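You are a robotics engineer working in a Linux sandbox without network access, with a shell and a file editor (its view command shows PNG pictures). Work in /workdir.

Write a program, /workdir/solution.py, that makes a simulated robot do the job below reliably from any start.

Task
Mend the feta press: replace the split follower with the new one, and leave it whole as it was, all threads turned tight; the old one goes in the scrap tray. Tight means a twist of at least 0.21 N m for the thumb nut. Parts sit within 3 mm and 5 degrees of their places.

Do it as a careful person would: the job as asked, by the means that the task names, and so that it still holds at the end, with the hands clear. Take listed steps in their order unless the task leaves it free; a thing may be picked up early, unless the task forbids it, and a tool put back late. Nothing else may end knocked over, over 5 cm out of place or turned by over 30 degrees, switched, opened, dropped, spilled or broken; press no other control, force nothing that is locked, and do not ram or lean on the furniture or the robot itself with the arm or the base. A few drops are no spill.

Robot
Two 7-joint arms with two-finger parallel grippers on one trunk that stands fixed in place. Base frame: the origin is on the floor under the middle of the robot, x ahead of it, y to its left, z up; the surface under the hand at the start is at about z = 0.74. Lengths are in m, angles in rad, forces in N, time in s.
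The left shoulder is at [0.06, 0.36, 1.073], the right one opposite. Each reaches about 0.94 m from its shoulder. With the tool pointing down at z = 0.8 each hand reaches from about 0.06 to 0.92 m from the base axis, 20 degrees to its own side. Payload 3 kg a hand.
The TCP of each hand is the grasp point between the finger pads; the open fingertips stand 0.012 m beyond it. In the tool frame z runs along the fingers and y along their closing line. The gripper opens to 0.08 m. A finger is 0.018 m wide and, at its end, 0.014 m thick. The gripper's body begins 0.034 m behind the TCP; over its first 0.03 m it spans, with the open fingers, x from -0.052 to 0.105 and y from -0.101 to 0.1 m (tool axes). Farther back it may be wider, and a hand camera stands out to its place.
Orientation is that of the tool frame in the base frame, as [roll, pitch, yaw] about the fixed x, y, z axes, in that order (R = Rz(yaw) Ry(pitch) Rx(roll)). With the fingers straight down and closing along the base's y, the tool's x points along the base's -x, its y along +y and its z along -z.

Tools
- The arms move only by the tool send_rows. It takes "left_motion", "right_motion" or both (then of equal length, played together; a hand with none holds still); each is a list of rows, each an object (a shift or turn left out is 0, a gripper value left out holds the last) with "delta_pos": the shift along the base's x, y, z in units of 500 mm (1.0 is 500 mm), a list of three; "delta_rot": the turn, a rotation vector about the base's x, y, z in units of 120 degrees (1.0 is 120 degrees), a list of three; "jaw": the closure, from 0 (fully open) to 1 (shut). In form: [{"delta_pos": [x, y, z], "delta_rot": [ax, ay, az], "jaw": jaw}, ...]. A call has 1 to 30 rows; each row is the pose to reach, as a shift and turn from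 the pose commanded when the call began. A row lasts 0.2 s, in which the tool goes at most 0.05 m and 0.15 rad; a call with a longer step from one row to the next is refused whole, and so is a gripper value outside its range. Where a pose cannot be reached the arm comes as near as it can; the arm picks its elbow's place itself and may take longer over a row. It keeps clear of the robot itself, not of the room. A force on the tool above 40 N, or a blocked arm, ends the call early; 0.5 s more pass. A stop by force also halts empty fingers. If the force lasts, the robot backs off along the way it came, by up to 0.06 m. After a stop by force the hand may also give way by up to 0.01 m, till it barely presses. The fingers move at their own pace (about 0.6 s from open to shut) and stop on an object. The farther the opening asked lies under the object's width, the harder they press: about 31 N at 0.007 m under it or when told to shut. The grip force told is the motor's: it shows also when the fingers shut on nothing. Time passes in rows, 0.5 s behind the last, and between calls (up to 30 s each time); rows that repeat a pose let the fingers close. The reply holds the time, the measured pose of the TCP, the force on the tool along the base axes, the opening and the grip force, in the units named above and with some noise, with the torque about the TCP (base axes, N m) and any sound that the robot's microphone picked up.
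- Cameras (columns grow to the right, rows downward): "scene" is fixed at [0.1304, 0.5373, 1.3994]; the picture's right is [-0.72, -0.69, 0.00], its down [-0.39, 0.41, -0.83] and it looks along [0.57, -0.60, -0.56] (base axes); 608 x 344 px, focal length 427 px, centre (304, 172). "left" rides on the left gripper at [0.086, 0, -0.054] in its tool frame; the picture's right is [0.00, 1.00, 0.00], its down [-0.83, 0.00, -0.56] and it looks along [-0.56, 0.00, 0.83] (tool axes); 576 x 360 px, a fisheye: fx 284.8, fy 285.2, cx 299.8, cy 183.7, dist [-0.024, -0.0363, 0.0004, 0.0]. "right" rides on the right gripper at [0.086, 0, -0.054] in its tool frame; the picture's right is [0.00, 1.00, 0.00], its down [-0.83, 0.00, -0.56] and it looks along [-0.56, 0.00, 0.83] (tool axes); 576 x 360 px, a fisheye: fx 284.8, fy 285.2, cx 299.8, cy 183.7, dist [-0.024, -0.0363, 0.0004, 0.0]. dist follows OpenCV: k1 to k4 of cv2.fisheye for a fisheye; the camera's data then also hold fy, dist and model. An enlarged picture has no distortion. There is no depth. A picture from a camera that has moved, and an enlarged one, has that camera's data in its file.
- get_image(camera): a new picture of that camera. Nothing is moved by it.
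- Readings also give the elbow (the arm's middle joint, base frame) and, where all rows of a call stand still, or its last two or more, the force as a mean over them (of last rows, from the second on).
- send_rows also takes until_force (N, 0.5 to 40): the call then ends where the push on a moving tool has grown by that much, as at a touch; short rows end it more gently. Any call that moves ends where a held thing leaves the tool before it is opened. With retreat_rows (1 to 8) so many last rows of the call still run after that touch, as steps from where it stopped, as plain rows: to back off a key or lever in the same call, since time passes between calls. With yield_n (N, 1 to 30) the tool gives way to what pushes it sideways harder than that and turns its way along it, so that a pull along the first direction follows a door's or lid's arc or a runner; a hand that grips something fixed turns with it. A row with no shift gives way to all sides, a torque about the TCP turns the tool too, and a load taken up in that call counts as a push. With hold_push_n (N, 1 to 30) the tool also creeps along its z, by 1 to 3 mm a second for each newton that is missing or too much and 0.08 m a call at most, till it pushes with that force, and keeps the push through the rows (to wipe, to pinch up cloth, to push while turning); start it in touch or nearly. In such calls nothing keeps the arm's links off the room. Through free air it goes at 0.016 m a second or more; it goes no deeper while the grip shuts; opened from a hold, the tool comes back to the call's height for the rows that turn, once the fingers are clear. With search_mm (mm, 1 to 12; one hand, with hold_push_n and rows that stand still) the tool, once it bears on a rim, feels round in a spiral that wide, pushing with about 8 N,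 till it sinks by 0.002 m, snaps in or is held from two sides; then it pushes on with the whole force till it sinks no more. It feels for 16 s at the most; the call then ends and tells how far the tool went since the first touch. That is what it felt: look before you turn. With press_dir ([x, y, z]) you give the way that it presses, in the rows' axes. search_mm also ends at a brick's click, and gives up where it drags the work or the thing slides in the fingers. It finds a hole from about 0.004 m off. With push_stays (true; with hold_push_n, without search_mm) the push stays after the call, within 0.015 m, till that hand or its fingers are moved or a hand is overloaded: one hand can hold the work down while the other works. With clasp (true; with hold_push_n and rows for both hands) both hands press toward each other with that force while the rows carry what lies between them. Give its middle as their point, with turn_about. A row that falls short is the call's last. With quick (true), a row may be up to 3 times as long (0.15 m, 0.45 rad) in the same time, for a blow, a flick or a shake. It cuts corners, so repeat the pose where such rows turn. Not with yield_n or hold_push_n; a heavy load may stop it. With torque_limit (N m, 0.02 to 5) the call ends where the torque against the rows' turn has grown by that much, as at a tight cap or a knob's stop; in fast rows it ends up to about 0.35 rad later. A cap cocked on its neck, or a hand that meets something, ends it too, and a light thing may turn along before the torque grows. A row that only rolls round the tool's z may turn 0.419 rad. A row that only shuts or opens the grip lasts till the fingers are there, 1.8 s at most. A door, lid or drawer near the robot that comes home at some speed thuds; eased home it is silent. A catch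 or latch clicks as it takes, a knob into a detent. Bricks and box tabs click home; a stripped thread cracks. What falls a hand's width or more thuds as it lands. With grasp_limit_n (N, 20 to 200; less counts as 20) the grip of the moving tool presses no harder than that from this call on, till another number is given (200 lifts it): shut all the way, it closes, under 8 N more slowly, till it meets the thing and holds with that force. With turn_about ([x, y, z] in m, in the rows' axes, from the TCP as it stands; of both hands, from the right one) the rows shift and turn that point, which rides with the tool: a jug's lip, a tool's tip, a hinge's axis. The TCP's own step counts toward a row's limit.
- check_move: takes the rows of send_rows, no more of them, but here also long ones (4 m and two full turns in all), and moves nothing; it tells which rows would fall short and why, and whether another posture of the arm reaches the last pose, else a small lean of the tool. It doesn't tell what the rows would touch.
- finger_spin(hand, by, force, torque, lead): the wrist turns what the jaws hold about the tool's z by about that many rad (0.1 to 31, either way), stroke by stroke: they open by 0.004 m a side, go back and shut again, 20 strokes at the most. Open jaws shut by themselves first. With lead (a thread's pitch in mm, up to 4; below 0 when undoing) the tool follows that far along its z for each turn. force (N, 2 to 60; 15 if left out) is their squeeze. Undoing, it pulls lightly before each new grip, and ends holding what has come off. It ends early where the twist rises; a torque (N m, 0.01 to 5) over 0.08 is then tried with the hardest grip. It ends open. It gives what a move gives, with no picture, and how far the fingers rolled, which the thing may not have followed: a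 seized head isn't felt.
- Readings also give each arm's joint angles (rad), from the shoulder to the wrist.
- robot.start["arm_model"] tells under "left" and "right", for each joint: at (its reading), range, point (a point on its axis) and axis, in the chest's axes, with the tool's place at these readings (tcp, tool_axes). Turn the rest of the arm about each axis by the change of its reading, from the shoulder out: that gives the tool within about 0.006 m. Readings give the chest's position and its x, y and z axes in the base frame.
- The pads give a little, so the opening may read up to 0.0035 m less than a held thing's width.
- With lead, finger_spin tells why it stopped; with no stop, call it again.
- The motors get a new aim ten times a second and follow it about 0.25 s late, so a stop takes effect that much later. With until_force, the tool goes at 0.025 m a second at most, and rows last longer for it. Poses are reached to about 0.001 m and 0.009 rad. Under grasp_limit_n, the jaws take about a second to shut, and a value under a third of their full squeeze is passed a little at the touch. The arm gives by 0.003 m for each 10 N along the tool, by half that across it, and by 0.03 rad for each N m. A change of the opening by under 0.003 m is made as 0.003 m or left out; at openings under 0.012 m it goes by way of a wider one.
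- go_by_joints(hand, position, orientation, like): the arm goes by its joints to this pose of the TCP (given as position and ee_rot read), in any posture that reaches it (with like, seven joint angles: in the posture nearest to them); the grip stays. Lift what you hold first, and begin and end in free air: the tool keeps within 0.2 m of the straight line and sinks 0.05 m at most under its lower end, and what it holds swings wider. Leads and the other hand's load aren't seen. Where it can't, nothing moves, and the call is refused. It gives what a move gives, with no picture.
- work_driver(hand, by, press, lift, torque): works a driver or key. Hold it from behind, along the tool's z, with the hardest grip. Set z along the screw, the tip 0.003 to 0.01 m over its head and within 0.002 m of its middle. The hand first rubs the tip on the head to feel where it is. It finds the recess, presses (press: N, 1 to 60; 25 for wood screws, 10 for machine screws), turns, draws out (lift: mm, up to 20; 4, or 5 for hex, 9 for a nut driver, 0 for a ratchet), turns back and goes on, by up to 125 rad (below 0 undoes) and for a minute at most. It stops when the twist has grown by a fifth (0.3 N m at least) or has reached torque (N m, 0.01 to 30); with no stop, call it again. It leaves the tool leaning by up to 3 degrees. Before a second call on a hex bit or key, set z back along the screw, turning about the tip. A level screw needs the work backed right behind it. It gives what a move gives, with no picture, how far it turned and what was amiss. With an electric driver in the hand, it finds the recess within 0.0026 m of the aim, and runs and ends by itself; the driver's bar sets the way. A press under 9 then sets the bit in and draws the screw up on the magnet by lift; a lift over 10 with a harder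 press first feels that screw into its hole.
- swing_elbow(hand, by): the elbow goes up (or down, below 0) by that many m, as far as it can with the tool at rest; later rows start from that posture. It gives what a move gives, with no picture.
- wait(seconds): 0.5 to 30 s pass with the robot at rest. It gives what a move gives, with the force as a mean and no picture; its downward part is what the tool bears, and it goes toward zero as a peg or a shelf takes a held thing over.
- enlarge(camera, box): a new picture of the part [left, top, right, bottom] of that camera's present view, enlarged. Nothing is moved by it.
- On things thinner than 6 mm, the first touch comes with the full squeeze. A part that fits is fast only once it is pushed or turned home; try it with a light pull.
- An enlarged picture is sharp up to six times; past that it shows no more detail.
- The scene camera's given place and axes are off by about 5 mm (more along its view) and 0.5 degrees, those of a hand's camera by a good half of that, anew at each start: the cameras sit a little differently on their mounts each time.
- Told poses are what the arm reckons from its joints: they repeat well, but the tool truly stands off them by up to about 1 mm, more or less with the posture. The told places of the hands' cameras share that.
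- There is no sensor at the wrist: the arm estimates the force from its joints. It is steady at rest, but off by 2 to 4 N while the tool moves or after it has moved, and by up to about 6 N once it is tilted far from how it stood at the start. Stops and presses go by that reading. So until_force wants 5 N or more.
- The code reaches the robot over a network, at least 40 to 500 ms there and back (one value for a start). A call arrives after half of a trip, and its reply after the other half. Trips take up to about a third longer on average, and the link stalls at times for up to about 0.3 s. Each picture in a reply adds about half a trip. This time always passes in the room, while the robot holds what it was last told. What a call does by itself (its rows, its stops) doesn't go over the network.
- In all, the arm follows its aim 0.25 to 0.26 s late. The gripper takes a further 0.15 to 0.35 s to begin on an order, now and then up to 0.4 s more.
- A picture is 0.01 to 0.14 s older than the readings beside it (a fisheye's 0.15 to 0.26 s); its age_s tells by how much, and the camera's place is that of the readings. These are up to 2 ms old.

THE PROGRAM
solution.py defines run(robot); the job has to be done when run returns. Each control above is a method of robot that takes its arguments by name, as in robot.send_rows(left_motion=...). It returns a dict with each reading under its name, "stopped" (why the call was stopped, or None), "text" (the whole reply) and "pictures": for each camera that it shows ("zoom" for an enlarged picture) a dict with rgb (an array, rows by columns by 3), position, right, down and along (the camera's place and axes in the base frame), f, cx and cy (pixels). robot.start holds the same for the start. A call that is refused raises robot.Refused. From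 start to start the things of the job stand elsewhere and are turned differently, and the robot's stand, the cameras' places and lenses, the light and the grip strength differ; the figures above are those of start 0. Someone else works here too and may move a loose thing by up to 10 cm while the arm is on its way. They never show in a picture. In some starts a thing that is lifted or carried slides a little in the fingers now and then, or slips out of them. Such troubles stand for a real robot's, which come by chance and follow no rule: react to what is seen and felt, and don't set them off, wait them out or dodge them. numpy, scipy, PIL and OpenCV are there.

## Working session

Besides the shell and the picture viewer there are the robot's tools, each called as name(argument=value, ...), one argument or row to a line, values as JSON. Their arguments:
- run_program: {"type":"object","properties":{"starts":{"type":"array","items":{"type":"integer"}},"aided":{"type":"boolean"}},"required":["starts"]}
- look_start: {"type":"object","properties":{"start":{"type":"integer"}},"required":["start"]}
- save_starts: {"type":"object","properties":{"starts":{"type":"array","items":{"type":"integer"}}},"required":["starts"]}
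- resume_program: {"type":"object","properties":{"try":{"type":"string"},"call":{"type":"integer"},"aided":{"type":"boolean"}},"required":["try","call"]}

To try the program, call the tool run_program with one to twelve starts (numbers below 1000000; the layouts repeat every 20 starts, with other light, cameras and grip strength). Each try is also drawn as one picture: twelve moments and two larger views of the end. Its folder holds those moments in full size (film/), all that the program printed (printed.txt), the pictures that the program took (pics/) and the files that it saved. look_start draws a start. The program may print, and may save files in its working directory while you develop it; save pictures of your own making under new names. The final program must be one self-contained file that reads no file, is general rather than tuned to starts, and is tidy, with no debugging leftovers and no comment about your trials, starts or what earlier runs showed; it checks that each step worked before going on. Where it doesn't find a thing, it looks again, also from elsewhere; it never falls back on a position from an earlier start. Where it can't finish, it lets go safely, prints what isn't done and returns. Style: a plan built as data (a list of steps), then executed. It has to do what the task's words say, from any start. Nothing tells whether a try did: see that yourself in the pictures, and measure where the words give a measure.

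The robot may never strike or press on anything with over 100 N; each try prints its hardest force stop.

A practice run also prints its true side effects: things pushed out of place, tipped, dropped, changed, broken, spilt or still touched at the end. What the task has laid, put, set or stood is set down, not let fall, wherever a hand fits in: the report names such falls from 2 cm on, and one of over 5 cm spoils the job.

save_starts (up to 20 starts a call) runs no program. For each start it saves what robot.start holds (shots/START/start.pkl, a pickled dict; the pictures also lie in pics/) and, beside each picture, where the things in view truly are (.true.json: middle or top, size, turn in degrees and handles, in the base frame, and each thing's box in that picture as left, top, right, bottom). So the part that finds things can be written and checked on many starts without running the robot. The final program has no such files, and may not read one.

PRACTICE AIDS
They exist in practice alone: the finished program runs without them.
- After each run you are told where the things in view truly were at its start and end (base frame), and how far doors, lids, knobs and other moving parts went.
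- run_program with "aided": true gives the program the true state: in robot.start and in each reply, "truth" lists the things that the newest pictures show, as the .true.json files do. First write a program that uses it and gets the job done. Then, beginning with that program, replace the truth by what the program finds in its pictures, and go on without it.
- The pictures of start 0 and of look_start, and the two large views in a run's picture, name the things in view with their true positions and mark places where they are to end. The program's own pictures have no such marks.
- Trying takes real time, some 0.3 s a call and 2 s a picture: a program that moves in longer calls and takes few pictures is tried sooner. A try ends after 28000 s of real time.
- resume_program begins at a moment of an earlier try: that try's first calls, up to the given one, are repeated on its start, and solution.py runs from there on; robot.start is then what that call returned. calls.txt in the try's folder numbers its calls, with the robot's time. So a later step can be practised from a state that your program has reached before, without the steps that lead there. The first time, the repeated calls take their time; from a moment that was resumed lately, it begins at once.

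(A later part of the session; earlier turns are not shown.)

View /workdir/v/a.png

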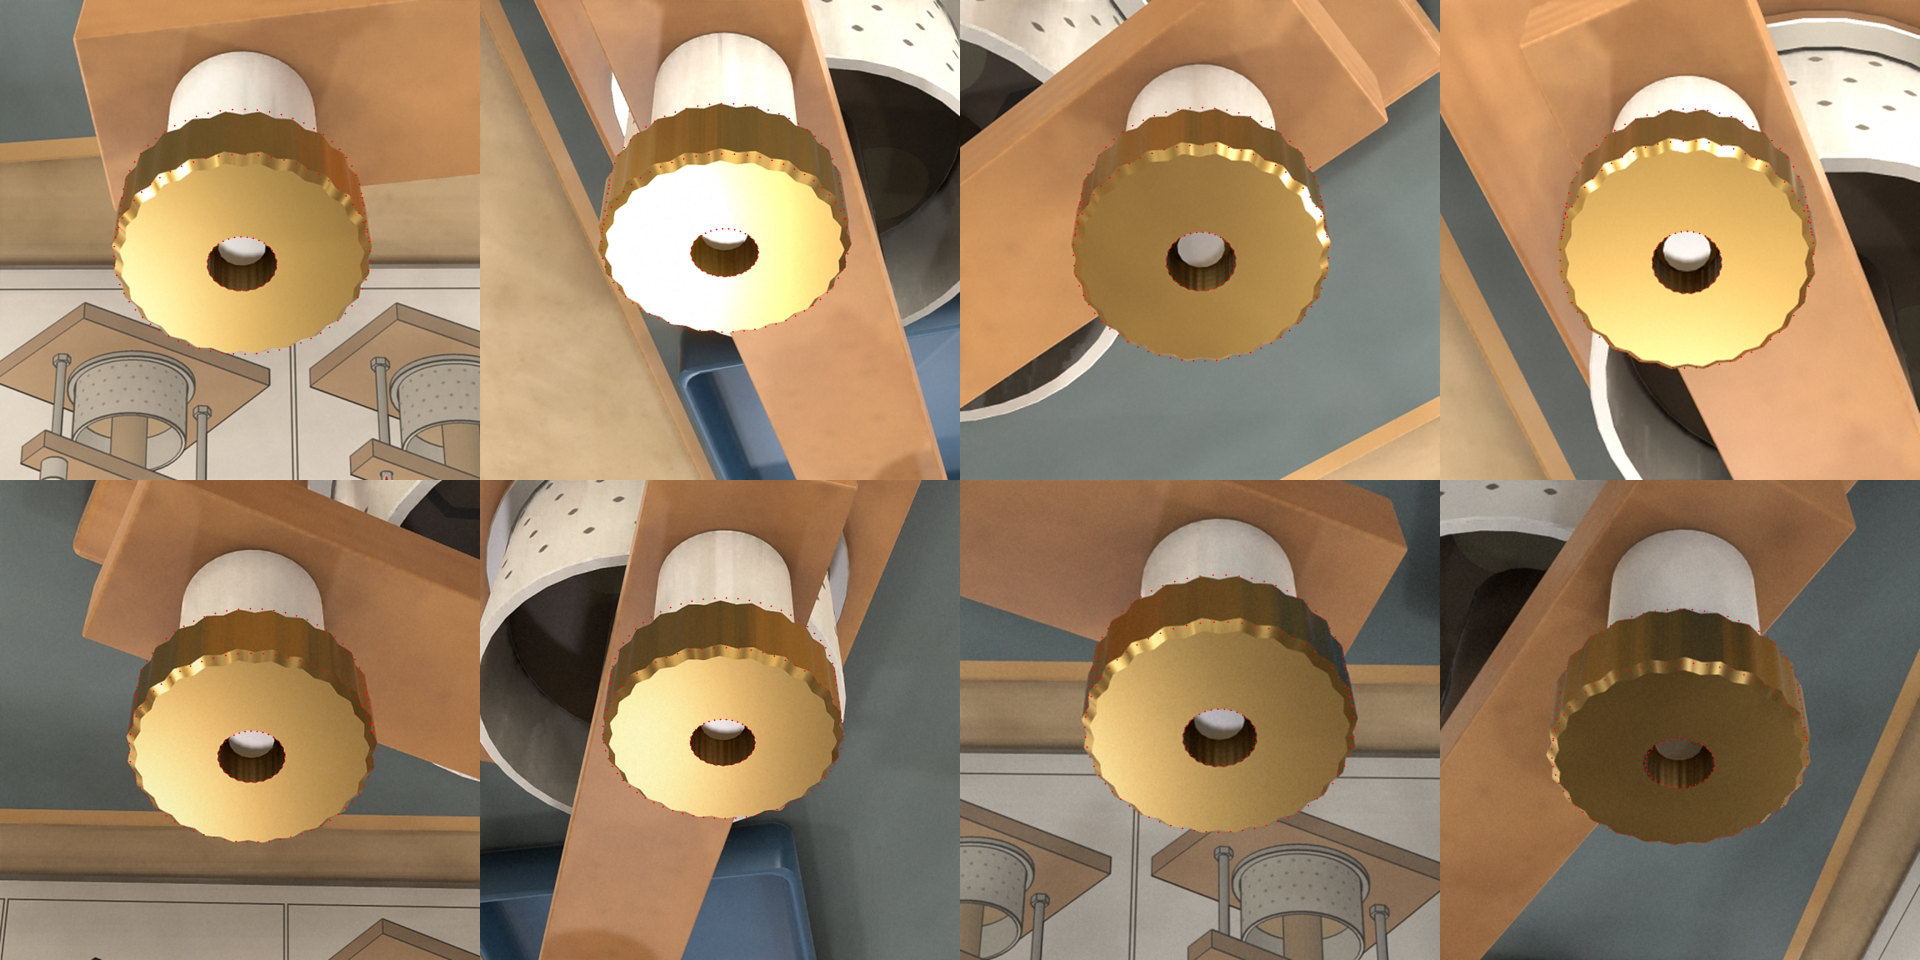

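```bash
cd /workdir; ls; ls src runs; wc -l src/*; cat src/a_head.py src/b_shapes.py src/c_models.py src/d_vision.py
```

```text
aided1.py
head1.py
lib.py
m.py
mont.py
mounts.pkl
pics
pl.sh
runs
shots
solution.py
src
start0
t1.py
tab.py
v
vis.py
runs:
002_start0
003_start0
004_start0
005_start0
006_start0
007_start1
008_start12
008_start15
008_start18
008_start2
009_start1
009_start12
009_start15
009_start18
009_start2
009_start3

src:
a_head.py
b_shapes.py
c_models.py
d_vision.py
   72 src/a_head.py
   92 src/b_shapes.py
   13 src/c_models.py
  124 src/d_vision.py
  301 total
"""Mend the feta press: swap its split follower for the new one and put it together again.

Parts are found by fitting the outlines of simple solid models to the edges in the hand
cameras' pictures. The job is the list PLAN at the end of this file; every step checks its result.
Lengths are in m, except in the part models, which are written in mm.
"""
from dataclasses import dataclass, field

import cv2
import numpy as np
from scipy.spatial.transform import Rotation

cv2.setNumThreads(1)

MM = 0.001
UP = np.array([0.0, 0.0, 1.0])


class Trouble(Exception):
    """A step did not work out; it may be tried again."""


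def turn(yaw):
    return Rotation.from_rotvec(yaw * UP).as_matrix()


def rotvec(matrix):
    return Rotation.from_matrix(matrix).as_rotvec()


def spin(vector):
    return Rotation.from_rotvec(vector).as_matrix()


def wrap(angle, period=2 * np.pi):
    return (angle + period / 2) % period - period / 2


def gap(a, b):
    """Level distance between two points."""
    return float(np.hypot(a[0] - b[0], a[1] - b[1]))


def at_height(point, z):
    return np.array([point[0], point[1], z])


@dataclass
class Pose:
    p: np.ndarray
    R: np.ndarray = field(default_factory=lambda: np.eye(3))

    def __call__(self, points):
        return np.asarray(points) @ self.R.T + self.p

    def __mul__(self, other):
        return Pose(self(other.p), self.R @ other.R)

    def inverse(self):
        return Pose(-self.R.T @ self.p, self.R.T)

    def shifted(self, by):
        return Pose(self.p + by, self.R)

    @property
    def yaw(self):
        return float(np.arctan2(self.R[1, 0], self.R[0, 0]))

    @property
    def tilt(self):
        return float(np.arccos(np.clip(self.R[2, 2], -1, 1)))


# ---------------------------------------------------------------- models of the things

@dataclass
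class Solid:
    """An upright cylinder (half is its radius) or box (half is a pair), in m."""
    centre: np.ndarray
    half: object
    z0: float
    z1: float
    drawn: bool = True

    def blocks(self, points, eye, slack):
        """Which of the points this solid hides from the eye."""
        start = points - [*self.centre, 0.0]
        ray = eye - points
        ray = np.where(np.abs(ray) < 1e-9, 1e-9, ray)
        spans = [np.array([self.z0 + slack - start[:, 2], self.z1 - slack - start[:, 2]]) / ray[:, 2]]
        if np.isscalar(self.half):
            a = (ray[:, :2] ** 2).sum(1)
            b = (ray[:, :2] * start[:, :2]).sum(1)
            c = (start[:, :2] ** 2).sum(1) - (self.half - slack) ** 2
            root = np.sqrt(np.maximum(b * b - a * c, 0))
            spans.append(np.array([-b - root, -b + root]) / a)
        else:
            for k in (0, 1):
                half = self.half[k] - slack
                spans.append(np.array([-half - start[:, k], half - start[:, k]]) / ray[:, k])
        enter = np.max([s.min(0) for s in spans], 0)
        leave = np.min([s.max(0) for s in spans], 0)
        return np.minimum(leave, 1) > np.maximum(enter, 0)

    def edges(self, eye, step):
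        """Points and tangents along the edges and, for a cylinder, its two flanks as the eye sees them."""
        x, y = self.centre
        if np.isscalar(self.half):
            lines = [circle(x, y, z, self.half, step) for z in (self.z0, self.z1)]
            bearing = np.arctan2(eye[1] - y, eye[0] - x)
            spread = np.arccos(min(1.0, self.half / max(gap(eye, self.centre), 1e-9)))
            feet = [(x + self.half * np.cos(a), y + self.half * np.sin(a))
                    for a in (bearing - spread, bearing + spread)]
        else:
            feet = [(x + i * self.half[0], y + j * self.half[1]) for i, j in ((1, 1), (1, -1), (-1, -1), (-1, 1))]
            lines = [segment((*feet[k - 1], z), (*feet[k], z), step) for k in range(4) for z in (self.z0, self.z1)]
        return lines + [segment((*foot, self.z0), (*foot, self.z1), step) for foot in feet]


def circle(x, y, z, radius, step):
    angles = np.linspace(0, 2 * np.pi, max(16, int(2 * np.pi * radius / step)), endpoint=False)
    cos, sin, zero = np.cos(angles), np.sin(angles), 0 * angles
    return np.c_[x + radius * cos, y + radius * sin, z + zero], np.c_[-sin, cos, zero]


def segment(a, b, step):
    a, b = np.array(a), np.array(b)
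    length = np.linalg.norm(b - a)
    count = max(1, int(length / step))
    share = (np.arange(count)[:, None] + 0.5) / count
    return a + share * (b - a), np.tile((b - a) / length, (count, 1))


def cylinder(radius, z0, z1, x=0.0, y=0.0, drawn=True):
    return Solid(np.array([x, y]) * MM, radius * MM, z0 * MM, z1 * MM, drawn)


def box(length, width, z0, z1, x=0.0, y=0.0, drawn=True):
    return Solid(np.array([x, y]) * MM, (length / 2 * MM, width / 2 * MM), z0 * MM, z1 * MM, drawn)


@dataclass
class Shape:
    """Solids, and rings (x, y, z, radius in mm) drawn on their faces; step is the outline's grain."""
    solids: list
    rings: list = field(default_factory=list)
    step: float = 1.5 * MM

    def outline(self, pose, eye, screens=(), coarse=1.0):
        """The edge points that the eye sees, with their tangents; screens are (shape, pose) in the way."""
        own_eye, step = pose.inverse()(eye), self.step * coarse
        lines = [line for solid in self.solids if solid.drawn for line in solid.edges(own_eye, step)]
        lines += [circle(*(np.array(ring) * MM), step / 2) for ring in self.rings]
        points, tangents = (np.vstack(column) for column in zip(*lines))
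        seen = ~self.hides(points, own_eye, 0.15 * MM)
        points, tangents = pose(points[seen]), tangents[seen] @ pose.R.T
        for shape, place in screens:
            seen = ~shape.hides(place.inverse()(points), place.inverse()(eye), 0.15 * MM)
            points, tangents = points[seen], tangents[seen]
        return points, tangents

    def hides(self, points, eye, slack):
        return np.any([solid.blocks(points, eye, slack) for solid in self.solids], 0)


def plain(solid):
    return Solid(solid.centre, solid.half, solid.z0, solid.z1, False)


NUT = Shape([cylinder(15.6, 5.5, 15.4), cylinder(9, 0, 5.5)], [(0, 0, 16, 4.2)])
SPACER = Shape([cylinder(11, 0, 20)], [(0, 0, 20, 4.6)])
BAR = Shape([box(32, 196, 0, 16)], [(0, 75, 16, 5), (0, -75, 16, 5)], 4 * MM)
FOLLOWER = Shape([cylinder(43.5, 0, 20), cylinder(15, 20, 90)], step=3 * MM)
HOOP = Shape([cylinder(48, 0, 60)], [(0, 0, 60, 45)], 4 * MM)
STUD = Shape([cylinder(4, -30, -2)], [(0, 0, 0, 2.9)], 0.8 * MM)
BASE = Shape([box(130, 200, 0, 20), cylinder(4, 26, 156, y=75), cylinder(4, 26, 156, y=-75)], step=4 * MM)
TRAY = Shape([box(140, 140, 0, 25)], step=4 * MM)

# ---------------------------------------------------------------- seeing

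@dataclass
class Fit:
    pose: Pose
    support: float


class View:
    """A picture with its camera; mount is the camera's shift and turn from where it is said to be."""

    def __init__(self, picture, mount=np.zeros(6)):
        self.picture = picture
        said = Pose(np.array(picture["position"]), np.array([picture[k] for k in ("right", "down", "along")]).T)
        self.camera = said * Pose(mount[:3], spin(mount[3:]))
        self.eye = self.camera.p
        self.slopes = {}

    def project(self, points):
        lens = self.picture
        x, y, z = np.moveaxis((points - self.eye) @ self.camera.R, -1, 0)
        if lens.get("model") == "fisheye":
            off_axis = np.maximum(np.hypot(x, y), 1e-9)
            angle = np.minimum(np.arctan2(off_axis, z), 1.4)
            scale = angle * (1 + np.polyval([*lens["dist"][::-1], 0], angle * angle)) / off_axis
        else:
            scale = 1 / np.maximum(z, 1e-3)
        return np.stack([lens["cx"] + lens["f"] * x * scale, lens["cy"] + lens.get("fy", lens["f"]) * y * scale], -1)

    def pixel_size(self, point):
        own = self.camera.inverse()(point)
        return (np.linalg.norm(own) if self.picture.get("model") == "fisheye" else own[2]) / self.picture["f"]

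    def inside(self, pixels, margin=3):
        height, width = self.picture["rgb"].shape[:2]
        return np.all((pixels > margin) & (pixels < [width - 1 - margin, height - 1 - margin]), -1)

    def colours(self, points):
        pixels = self.project(points)
        pixels = np.rint(pixels[self.inside(pixels)]).astype(int)
        return self.picture["rgb"][pixels[:, 1], pixels[:, 0]].astype(float)

    def edge_field(self, blur):
        """Per pixel: the colour gradient's structure tensor as (trace, xx - yy, 2 xy)."""
        blur = round(float(blur), 1)
        if blur not in self.slopes:
            lab = cv2.cvtColor(self.picture["rgb"].astype(np.float32) / 255, cv2.COLOR_RGB2Lab)
            lab = cv2.GaussianBlur(lab * np.float32([1.0, 1.5, 1.5]), (0, 0), blur)
            gx, gy = (cv2.Sobel(lab, cv2.CV_32F, i, 1 - i, scale=np.hypot(blur, 1.2) / 8) for i in (1, 0))
            xx, yy, xy = (gx * gx).sum(2), (gy * gy).sum(2), (gx * gy).sum(2)
            self.slopes[blur] = np.dstack([xx + yy, xx - yy, 2 * xy])
        return self.slopes[blur]

    def sample(self, blur, pixels, normals):
        """Squared edge strength at the pixels: in all, and its excess along the normals over that across."""
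        pixels = pixels.astype(np.float32)
        values = cv2.remap(self.edge_field(blur), pixels[..., 0], pixels[..., 1], cv2.INTER_LINEAR)
        nx, ny = normals[..., 0], normals[..., 1]
        return values[..., 0], values[..., 1] * (nx * nx - ny * ny) + values[..., 2] * 2 * nx * ny

    def trace(self, points, tangents):
        pixels = self.project(points)
        along = self.project(points + 0.1 * MM * tangents) - pixels
        along /= np.maximum(np.linalg.norm(along, axis=-1, keepdims=True), 1e-9)
        return pixels, along[..., ::-1] * [1, -1]

    def search(self, shape, guesses, reach, grain, screens=(), axes=np.eye(3)[:2], keep=3):
        """The best matches of the outline on a grid that reaches so far round each guess, along two axes."""
        cells = int(np.ceil(reach / 0.025))
        half = reach / cells
        ticks = np.linspace(-half, half, 2 * int(np.ceil(half / grain)) + 1)
        shifts = np.stack(np.meshgrid(ticks, ticks), -1).reshape(-1, 2) @ axes
        middles = (2 * np.arange(cells) + 1 - cells) * half
        blur = max(1.0, round(0.6 * grain / self.pixel_size(guesses[0].p)))
        found = []
        for guess in guesses:
            for middle in np.stack(np.meshgrid(middles, middles), -1).reshape(-1, 2) @ axes:
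                pose = guess.shifted(middle)
                points, tangents = shape.outline(pose, self.eye, screens, coarse=2.5)
                if len(points) < 12:
                    continue
                normals = self.trace(points, tangents)[1]
                energy, excess = self.sample(blur, self.project(points + shifts[:, None]), normals)
                match = (excess / (energy + 4.0)).mean(1)
                found.append((match.max(), pose.shifted(shifts[match.argmax()])))
        return [pose for _, pose in sorted(found, key=lambda item: -item[0])[:keep]]

    def refine(self, shape, pose, freedom, slack, screens=(), axes=np.eye(3)):
        """Draw the outline onto the nearest edges. freedom: how far shifts and turns along axes may go."""
        freedom = np.array(freedom, float)
        free = freedom > 0
        blur = 1.0 if self.picture.get("model") == "fisheye" else 1.5
        first = max(2.5, slack / self.pixel_size(pose.p))
        moved, support = np.zeros(free.sum()), 0.0
        for reach in [*np.geomspace(first, 2.5, 5), 2.5]:
            points, tangents = shape.outline(pose, self.eye, screens)
            pixels, normals = self.trace(points, tangents)
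            seen = self.inside(pixels)
            if seen.sum() < max(12, 0.4 * len(seen)):
                return Fit(pose, 0.0)
            points, pixels, normals = points[seen], pixels[seen], normals[seen]
            offsets = np.linspace(-reach - 1, reach + 1, 8 * int(reach) + 9)
            energy, excess = self.sample(blur, pixels[:, None] + offsets[:, None] * normals[:, None], normals[:, None])
            strength = np.sqrt(np.maximum(excess, 0))
            peaks = np.zeros(strength.shape)
            peaks[:, 1:-1] = (strength[:, 1:-1] >= strength[:, :-2]) & (strength[:, 1:-1] > strength[:, 2:])
            clear = peaks * np.maximum(excess, 0) / (energy + 2.0)
            best = (clear * strength ** 0.3 * np.exp(-0.5 * (offsets / reach) ** 2)).argmax(1)
            miss, trust = offsets[best], clear[np.arange(len(best)), best]
            moves = [np.tile(a, (len(points), 1)) for a in axes] + [np.cross(a, points - pose.p) for a in axes]
            slope = np.stack([((self.project(points + 1e-4 * m) - pixels) * normals).sum(1) / 1e-4
                              for m, used in zip(moves, free) if used], 1)
            stiff, step = 1 / freedom[free] ** 2, np.zeros(free.sum())
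            for _ in range(5):
                weight = 0.1 * trust / (1 + ((miss - slope @ step) / (0.45 * reach)) ** 2) ** 2
                step = np.linalg.solve(slope.T @ (weight[:, None] * slope) + np.diag(stiff),
                                       slope.T @ (weight * miss) - stiff * moved)
            moved += step
            change = np.zeros(6)
            change[free] = step
            pose = Pose(pose.p + change[:3] @ axes, spin(change[3:] @ axes) @ pose.R)
            support = float(np.mean(trust * (np.abs(miss - slope @ step) < 2.5)))
        return Fit(pose, support)
```

```bash
cd /workdir; cat vis.py t1.py; cat head1.py; cat solution.py | head -150
```

```text
import glob,pickle,sys
exec(''.join(open(f).read() for f in sorted(glob.glob('/workdir/src/[a-d]_*.py'))))
def draw(view,items,size=None,crop=None):
    im=view.picture['rgb'][:,:,::-1].copy(); k=2
    im=cv2.resize(im,None,fx=k,fy=k,interpolation=cv2.INTER_CUBIC)
    for shape,pose,*scr in items:
        pts,_=shape.outline(pose,view.eye,scr[0] if scr else ())
        for u in view.project(pts): cv2.circle(im,tuple(np.clip(((u+.5)*k-.5)*16,-1e6,1e6).astype(int)),24,(0,0,255),-1,cv2.LINE_AA,4)
    return im
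def sheet(ims,name,cols=4,w=480):
    ims=[cv2.resize(i,(w,int(w*i.shape[0]/i.shape[1])),interpolation=cv2.INTER_AREA) for i in ims]
    H=max(i.shape[0] for i in ims); ims=[cv2.copyMakeBorder(i,0,H-i.shape[0],0,0,0) for i in ims]
    while len(ims)%cols: ims.append(ims[0]*0)
    cv2.imwrite('/workdir/v/'+name+'.png',np.vstack([np.hstack(ims[i:i+cols]) for i in range(0,len(ims),cols)]))
def load(f): return pickle.load(open(f,'rb'))
def true(d,name,near=None):
    c=[t for t in d['truth'] if t['name']==name]
    if not c: return None
    near=d['pos'] if near is None else near
    t=min(c,key=lambda t:gap(t['centre'],near))
    return Pose(np.array([*t['centre'][:2],t['foot_top_z'][0]]),turn(np.radians(t['yaw']+90)))
def solve_mount(views,seen,z):
    rows,rhs=[],[]
    for v,P in zip(views,seen):
        q=v.camera.inverse()(P); ray=(P-v.eye)/np.linalg.norm(P-v.eye)
        W=(np.eye(3)-np.outer(ray,ray))/0.00025+np.outer(ray,ray)/0.002
        J=np.c_[v.camera.R, v.camera.R@np.cross(np.eye(3),q).T, -np.eye(3)]
        rows.append(W@J); rhs.append(-W@P)
    pr=np.diag([1/.002]*3+[1/.004]*3+[0,0,1/.0005]); 
    A=np.vstack(rows+[pr]); b=np.concatenate(rhs+[pr@np.r_[np.zeros(8),z]])
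    x=np.linalg.lstsq(A,b,rcond=None)[0]
    return x[:6],x[6:],(A@x-b)[:-9].reshape(-1,3)
from vis import *
import time
ims=[];M={}
for s in (12,15,18):
  for h in 'rl':
    V,P=[],[]
    for f in sorted(glob.glob(f'runs/008_start{s}/*_{h}_calib.pkl')):
        d=load(f); v=View(d['pic']); T=true(d,'thumb nut'); t0=time.time()
        c=v.search(NUT,[T],0.012,0.001)
        fit=v.refine(NUT,c[0],[.01,.01,.01,0,0,0],0.002)
        V.append(v);P.append(fit.pose.p+UP*0.016)
        print(s,h,np.round((fit.pose.p-T.p)*1000,1),round(fit.support,2),round(time.time()-t0,2))
        if s!=15: ims.append(draw(v,[(NUT,fit.pose)]))
    m,p,r=solve_mount(V,P,0.911); M[s,h]=m
    print('mount',np.round(m*1000,1),'nut',np.round((p-T.p)*1000,1),'res',np.round(np.linalg.norm(r,axis=1)*.25,2))
    for v,Pk in zip(V,P):
        v2=View(v.picture,m); q=v2.camera(v.camera.inverse()(Pk)); print('    range err',np.round((np.linalg.norm(q-v2.eye)/np.linalg.norm(p-v2.eye)-1)*100,2),end='')
    print()
pickle.dump(M,open('mounts.pkl','wb'))
sheet(ims[:4]+ims[10:12]+ims[15:17],'a',4,480)
import numpy as np, cv2, pickle
from scipy.spatial.transform import Rotation as Rot
UP=np.array([0,0,1.0])
def down(yaw=0.0, lean=0.0):
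    return Rot.from_euler('z', yaw) * Rot.from_euler('y', lean) * Rot.from_euler('xyz', [np.pi, 0, np.pi])
def project(pic,P):
    P=np.asarray(P,float)-pic['position']
    x,y,z=P@pic['right'],P@pic['down'],P@pic['along']
    if pic.get('model')=='fisheye':
        r=np.hypot(x,y); th=np.arctan2(r,z); k=pic['dist']
        td=th*(1+k[0]*th**2+k[1]*th**4+k[2]*th**6+k[3]*th**8)
        sc=td/np.maximum(r,1e-9)
        return np.stack([pic['cx']+pic['f']*x*sc,pic['cy']+pic['fy']*y*sc],-1)
    return np.stack([pic['cx']+pic['f']*x/z,pic['cy']+pic.get('fy',pic['f'])*y/z],-1)
class Arm:
    n=0
    def __init__(s,robot,h):
        s.r=robot; s.h=h; s.o=robot.start; s.sync(); s.lens=robot.start['pictures'][h]
    def sync(s): s.p=s.pos.copy(); s.R=s.rot
    @property
    def pos(s): return np.array(s.o[s.h+'_position'])
    @property
    def rot(s): return Rot.from_euler('xyz',s.o[s.h+'_ee_rot'])
    def say(s,tag):
        o=s.o;h=s.h
        keep=[l for l in o['text'].split('\n') if not any(l.startswith(k) for k in ('left','right','chest','time','truth'))]
        print(tag,h,'t',o['time'],'p',o[h+'_position'],'r',o[h+'_ee_rot'],'F',o[h+'_force'],'w',o[h+'_grip_width'],o[h+'_grip_force'],'|',' / '.join(keep)[:200])
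    def go(s,p=None,R=None,jaw=None,step=0.04,hold=0,**kw):
        p=s.p if p is None else np.array(p,float); R=s.R if R is None else R
        d=p-s.p; w=(R*s.R.inv()).as_rotvec()
        n=int(min(30-hold,max(1,np.ceil(np.linalg.norm(d)/step),np.ceil(np.linalg.norm(w)/0.14))))
        rows=[]
        for i in list(range(1,n+1))+[n]*hold:
            row={'delta_pos':list(d*i/n/0.5),'delta_rot':list(w*i/n/np.radians(120))}
            if jaw is not None: row['jaw']=jaw
            rows.append(row)
        s.o=s.r.send_rows(**{s.h+'_motion':rows},**kw)
        if s.o['stopped']: s.sync(); s.say('STOP')
        else: s.p,s.R=p,R
        if np.linalg.norm(s.pos-s.p)>0.003: s.say('SHORT %s'%s.p); s.sync()
        return s.o['stopped']
    def over(s,p,R,z=0.97,jaw=None):
        if s.p[2]<z-0.001: s.go([s.p[0],s.p[1],z])
        s.go([p[0],p[1],max(z,p[2])],R,jaw)
        if p[2]<z: s.go(p)
    def snap(s,tag,P=None,rad=0.03,cam=None):
        if P is None:
            o=s.r.get_image(camera=cam or s.h); pic=o['pictures'][cam or s.h]
        else:
            if cam: L=s.r.start['pictures'][cam]
            else:
                M=s.rot.as_matrix(); L=dict(s.lens,position=s.pos+M@[0.086,0,-0.054],right=M@[0,1,0],down=M@[-0.827,0,-0.562],along=M@[-0.562,0,0.827])
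            u=project(L,P); k=L['f']*rad/np.linalg.norm(P-L['position']); H,W=L['rgb'].shape[:2]
            box=[int(max(0,u[0]-k)),int(max(0,u[1]-k)),int(min(W,u[0]+k)),int(min(H,u[1]+k))]
            try: o=s.r.enlarge(camera=cam or s.h,box=box)
            except s.r.Refused as e: print('refused',tag,e); return
            pic=o['pictures']['zoom']
        Arm.n+=1
        name=f'{Arm.n:03d}_{s.h[0]}_{tag}'
        pickle.dump(dict(pic=pic,pos=s.pos,rot=s.rot.as_matrix(),width=s.o[s.h+'_grip_width'],truth=o.get('truth'),keys=list(o.keys())),open(name+'.pkl','wb'))
        cv2.imwrite(name+'.jpg',pic['rgb'][:,:,::-1])
        return o.get('truth')
    def spin(s,**kw):
        s.o=s.r.finger_spin(hand=s.h,**kw); s.sync(); s.say('spin'); return s.o['stopped']
def jaw(w): return 1-w/0.08
def near(T,name,p):
    c=[t for t in T if t['name']==name]
    if not c: print('not seen',name); return np.array(p)
    t=min(c,key=lambda t:np.linalg.norm(np.array(t['centre'])-p))
    print('   true',name,t['centre'],t['yaw'],t['tilt'],'d',np.round((np.array(t['centre'])-p)*1000,1))
    return np.array(t['centre'])
import numpy as np, cv2, pickle
from scipy.spatial.transform import Rotation as Rot
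UP=np.array([0,0,1.0])
def down(yaw=0.0, lean=0.0):
    return Rot.from_euler('z', yaw) * Rot.from_euler('y', lean) * Rot.from_euler('xyz', [np.pi, 0, np.pi])
def project(pic,P):
    P=np.asarray(P,float)-pic['position']
    x,y,z=P@pic['right'],P@pic['down'],P@pic['along']
    if pic.get('model')=='fisheye':
        r=np.hypot(x,y); th=np.arctan2(r,z); k=pic['dist']
        td=th*(1+k[0]*th**2+k[1]*th**4+k[2]*th**6+k[3]*th**8)
        sc=td/np.maximum(r,1e-9)
        return np.stack([pic['cx']+pic['f']*x*sc,pic['cy']+pic['fy']*y*sc],-1)
    return np.stack([pic['cx']+pic['f']*x/z,pic['cy']+pic.get('fy',pic['f'])*y/z],-1)
class Arm:
    n=0
    def __init__(s,robot,h):
        s.r=robot; s.h=h; s.o=robot.start; s.sync(); s.lens=robot.start['pictures'][h]
    def sync(s): s.p=s.pos.copy(); s.R=s.rot
    @property
    def pos(s): return np.array(s.o[s.h+'_position'])
    @property
    def rot(s): return Rot.from_euler('xyz',s.o[s.h+'_ee_rot'])
    def say(s,tag):
        o=s.o;h=s.h
        keep=[l for l in o['text'].split('\n') if not any(l.startswith(k) for k in ('left','right','chest','time','truth'))]
        print(tag,h,'t',o['time'],'p',o[h+'_position'],'r',o[h+'_ee_rot'],'F',o[h+'_force'],'w',o[h+'_grip_width'],o[h+'_grip_force'],'|',' / '.join(keep)[:200])
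    def go(s,p=None,R=None,jaw=None,step=0.04,hold=0,**kw):
        p=s.p if p is None else np.array(p,float); R=s.R if R is None else R
        d=p-s.p; w=(R*s.R.inv()).as_rotvec()
        n=int(min(30-hold,max(1,np.ceil(np.linalg.norm(d)/step),np.ceil(np.linalg.norm(w)/0.14))))
        rows=[]
        for i in list(range(1,n+1))+[n]*hold:
            row={'delta_pos':list(d*i/n/0.5),'delta_rot':list(w*i/n/np.radians(120))}
            if jaw is not None: row['jaw']=jaw
            rows.append(row)
        s.o=s.r.send_rows(**{s.h+'_motion':rows},**kw)
        if s.o['stopped']: s.sync(); s.say('STOP')
        else: s.p,s.R=p,R
        if np.linalg.norm(s.pos-s.p)>0.003: s.say('SHORT %s'%s.p); s.sync()
        return s.o['stopped']
    def over(s,p,R,z=0.97,jaw=None):
        if s.p[2]<z-0.001: s.go([s.p[0],s.p[1],z])
        s.go([p[0],p[1],max(z,p[2])],R,jaw)
        if p[2]<z: s.go(p)
    def snap(s,tag,P=None,rad=0.03,cam=None):
        if P is None:
            o=s.r.get_image(camera=cam or s.h); pic=o['pictures'][cam or s.h]
        else:
            if cam: L=s.r.start['pictures'][cam]
            else:
                M=s.rot.as_matrix(); L=dict(s.lens,position=s.pos+M@[0.086,0,-0.054],right=M@[0,1,0],down=M@[-0.827,0,-0.562],along=M@[-0.562,0,0.827])
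            u=project(L,P); k=L['f']*rad/np.linalg.norm(P-L['position']); H,W=L['rgb'].shape[:2]
            box=[int(max(0,u[0]-k)),int(max(0,u[1]-k)),int(min(W,u[0]+k)),int(min(H,u[1]+k))]
            try: o=s.r.enlarge(camera=cam or s.h,box=box)
            except s.r.Refused as e: print('refused',tag,e); return
            pic=o['pictures']['zoom']
        Arm.n+=1
        name=f'{Arm.n:03d}_{s.h[0]}_{tag}'
        pickle.dump(dict(pic=pic,pos=s.pos,rot=s.rot.as_matrix(),width=s.o[s.h+'_grip_width'],truth=o.get('truth'),keys=list(o.keys())),open(name+'.pkl','wb'))
        cv2.imwrite(name+'.jpg',pic['rgb'][:,:,::-1])
        return o.get('truth')
    def spin(s,**kw):
        s.o=s.r.finger_spin(hand=s.h,**kw); s.sync(); s.say('spin'); return s.o['stopped']
def jaw(w): return 1-w/0.08
def near(T,name,p):
    c=[t for t in T if t['name']==name]
    if not c: print('not seen',name); return np.array(p)
    t=min(c,key=lambda t:np.linalg.norm(np.array(t['centre'])-p))
    print('   true',name,t['centre'],t['yaw'],t['tilt'],'d',np.round((np.array(t['centre'])-p)*1000,1))
    return np.array(t['centre'])

def run(robot):
    L,R=Arm(robot,'left'),Arm(robot,'right')
    side={L:1,R:-1}
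    Z=lambda p,z:np.array([p[0],p[1],z])
    T=robot.start['truth']
    nuts=sorted([np.array(t['centre']) for t in T if t['name']=='thumb nut'],key=lambda c:c[1])
    key=int(round([t for t in T if t['name']=='press base'][0]['centre'][1]*1000))
    a,n,off,lim={161:(L,1,0,200),-124:(R,0,0,200),34:(R,0,0,20),29:(L,1,0.0015,200),136:(R,0,0.001,20),48:(R,0,0.0,20)}[key]
    n=nuts[n]+[off,0,0]; o=L if a is R else R
    o.over([0.45,0.42*side[o],1.05],down(),z=1.0)
    def j(): return a.o[a.h+'_joint angles']
    def tr(tag):
        g=robot.get_image(camera='scene')['truth']
        nn=[t for t in g if t['name']=='thumb nut' and np.linalg.norm(np.array(t['centre'])[:2]-n[:2])<0.06]
        bb=[t for t in g if t['name']=='press base']
        h=a.h;O=a.o
        print(tag,'t',O['time'],'p',O[h+'_position'],'F',O[h+'_force'],'Tz',O[h+'_wrist_torque'][2],'w',O[h+'_grip_width'],'j1,7',j()[0],j()[6],'nut',[(t['centre'],t['yaw'],t['tilt']) for t in nn],'base',[(t['centre'],t['yaw']) for t in bb],O['stopped'] and O['stopped'][:90])
    def roll(by,dz=0,first=None,last=None,rate=0.4,**kw):
        k=int(np.ceil(abs(by)/rate)); rows=[]
        if first is not None: rows.append({'jaw':first})
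        rows+=[{'delta_pos':[0,0,dz*i/k/0.5],'delta_rot':[0,0,by*i/k/np.radians(120)]} for i in range(1,k+1)]
        if last is not None: rows+=[dict(rows[-1]),dict(rows[-1],jaw=last)]
        try: a.o=robot.send_rows(**{a.h+'_motion':rows},**kw)
        except robot.Refused as e:
            print('refused',e)
            if dz==0: raise
            return roll(by,0,first,last,rate,**kw)
        if a.o['stopped']: a.sync()
        else: a.p=a.p+UP*dz; a.R=Rot.from_rotvec([0,0,by])*a.R
        return a.o['stopped']
    sg=side[a]
    def yaw_to(q): return (q-j()[6])*sg
    mid=-0.785; S=4.0
    a.over(Z(n,0.96),down(),jaw=jaw(0.046))
    roll(yaw_to(mid)-S/2); tr('wound')
    a.go(Z(n,0.909),step=0.01)
    lead=0.00125*S/2/np.pi
    for i in range(11):
        roll(S,lead,first=1,grasp_limit_n=200 if i==0 else lim); tr(f'undo{i}')
        if i==10: break
        z0=a.p[2]
        roll(-S,0,first=jaw(0.042))
        if a.p[2]<0.909+(i+1)*lead-0.0003: a.go(Z(a.p,0.909+min((i+1)*lead,0.0078)))
    for k in range(3):
        a.go(a.p+UP*0.004,step=0.002); tr('pull')
    a.go(a.p+UP*0.02); tr('up'); a.snap('held',a.pos-UP*0.006,0.03)
    roll(yaw_to(mid)+S/2); tr('wound')
    a.go(Z(a.p,0.926)); a.go(Z(a.p,0.91),step=0.001,until_force=6); tr('touch')
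    z0=a.p[2]
    for i in range(14):
        st=roll(-S,-lead,first=1,torque_limit=0.25,grasp_limit_n=20); tr(f'do{i}')
        if st: break
        roll(S,0,first=jaw(0.042))
        if a.p[2]>z0-(i+1)*lead+0.0003: a.go(Z(a.p,max(0.909,z0-(i+1)*lead)))
    a.go(jaw=jaw(0.042)); roll(yaw_to(mid)); tr('free')
    for i in range(2):
        roll(-0.6,0,first=1,rate=0.03,torque_limit=0.35,grasp_limit_n=200); tr('tight')
        a.go(jaw=jaw(0.042)); tr('open')
```

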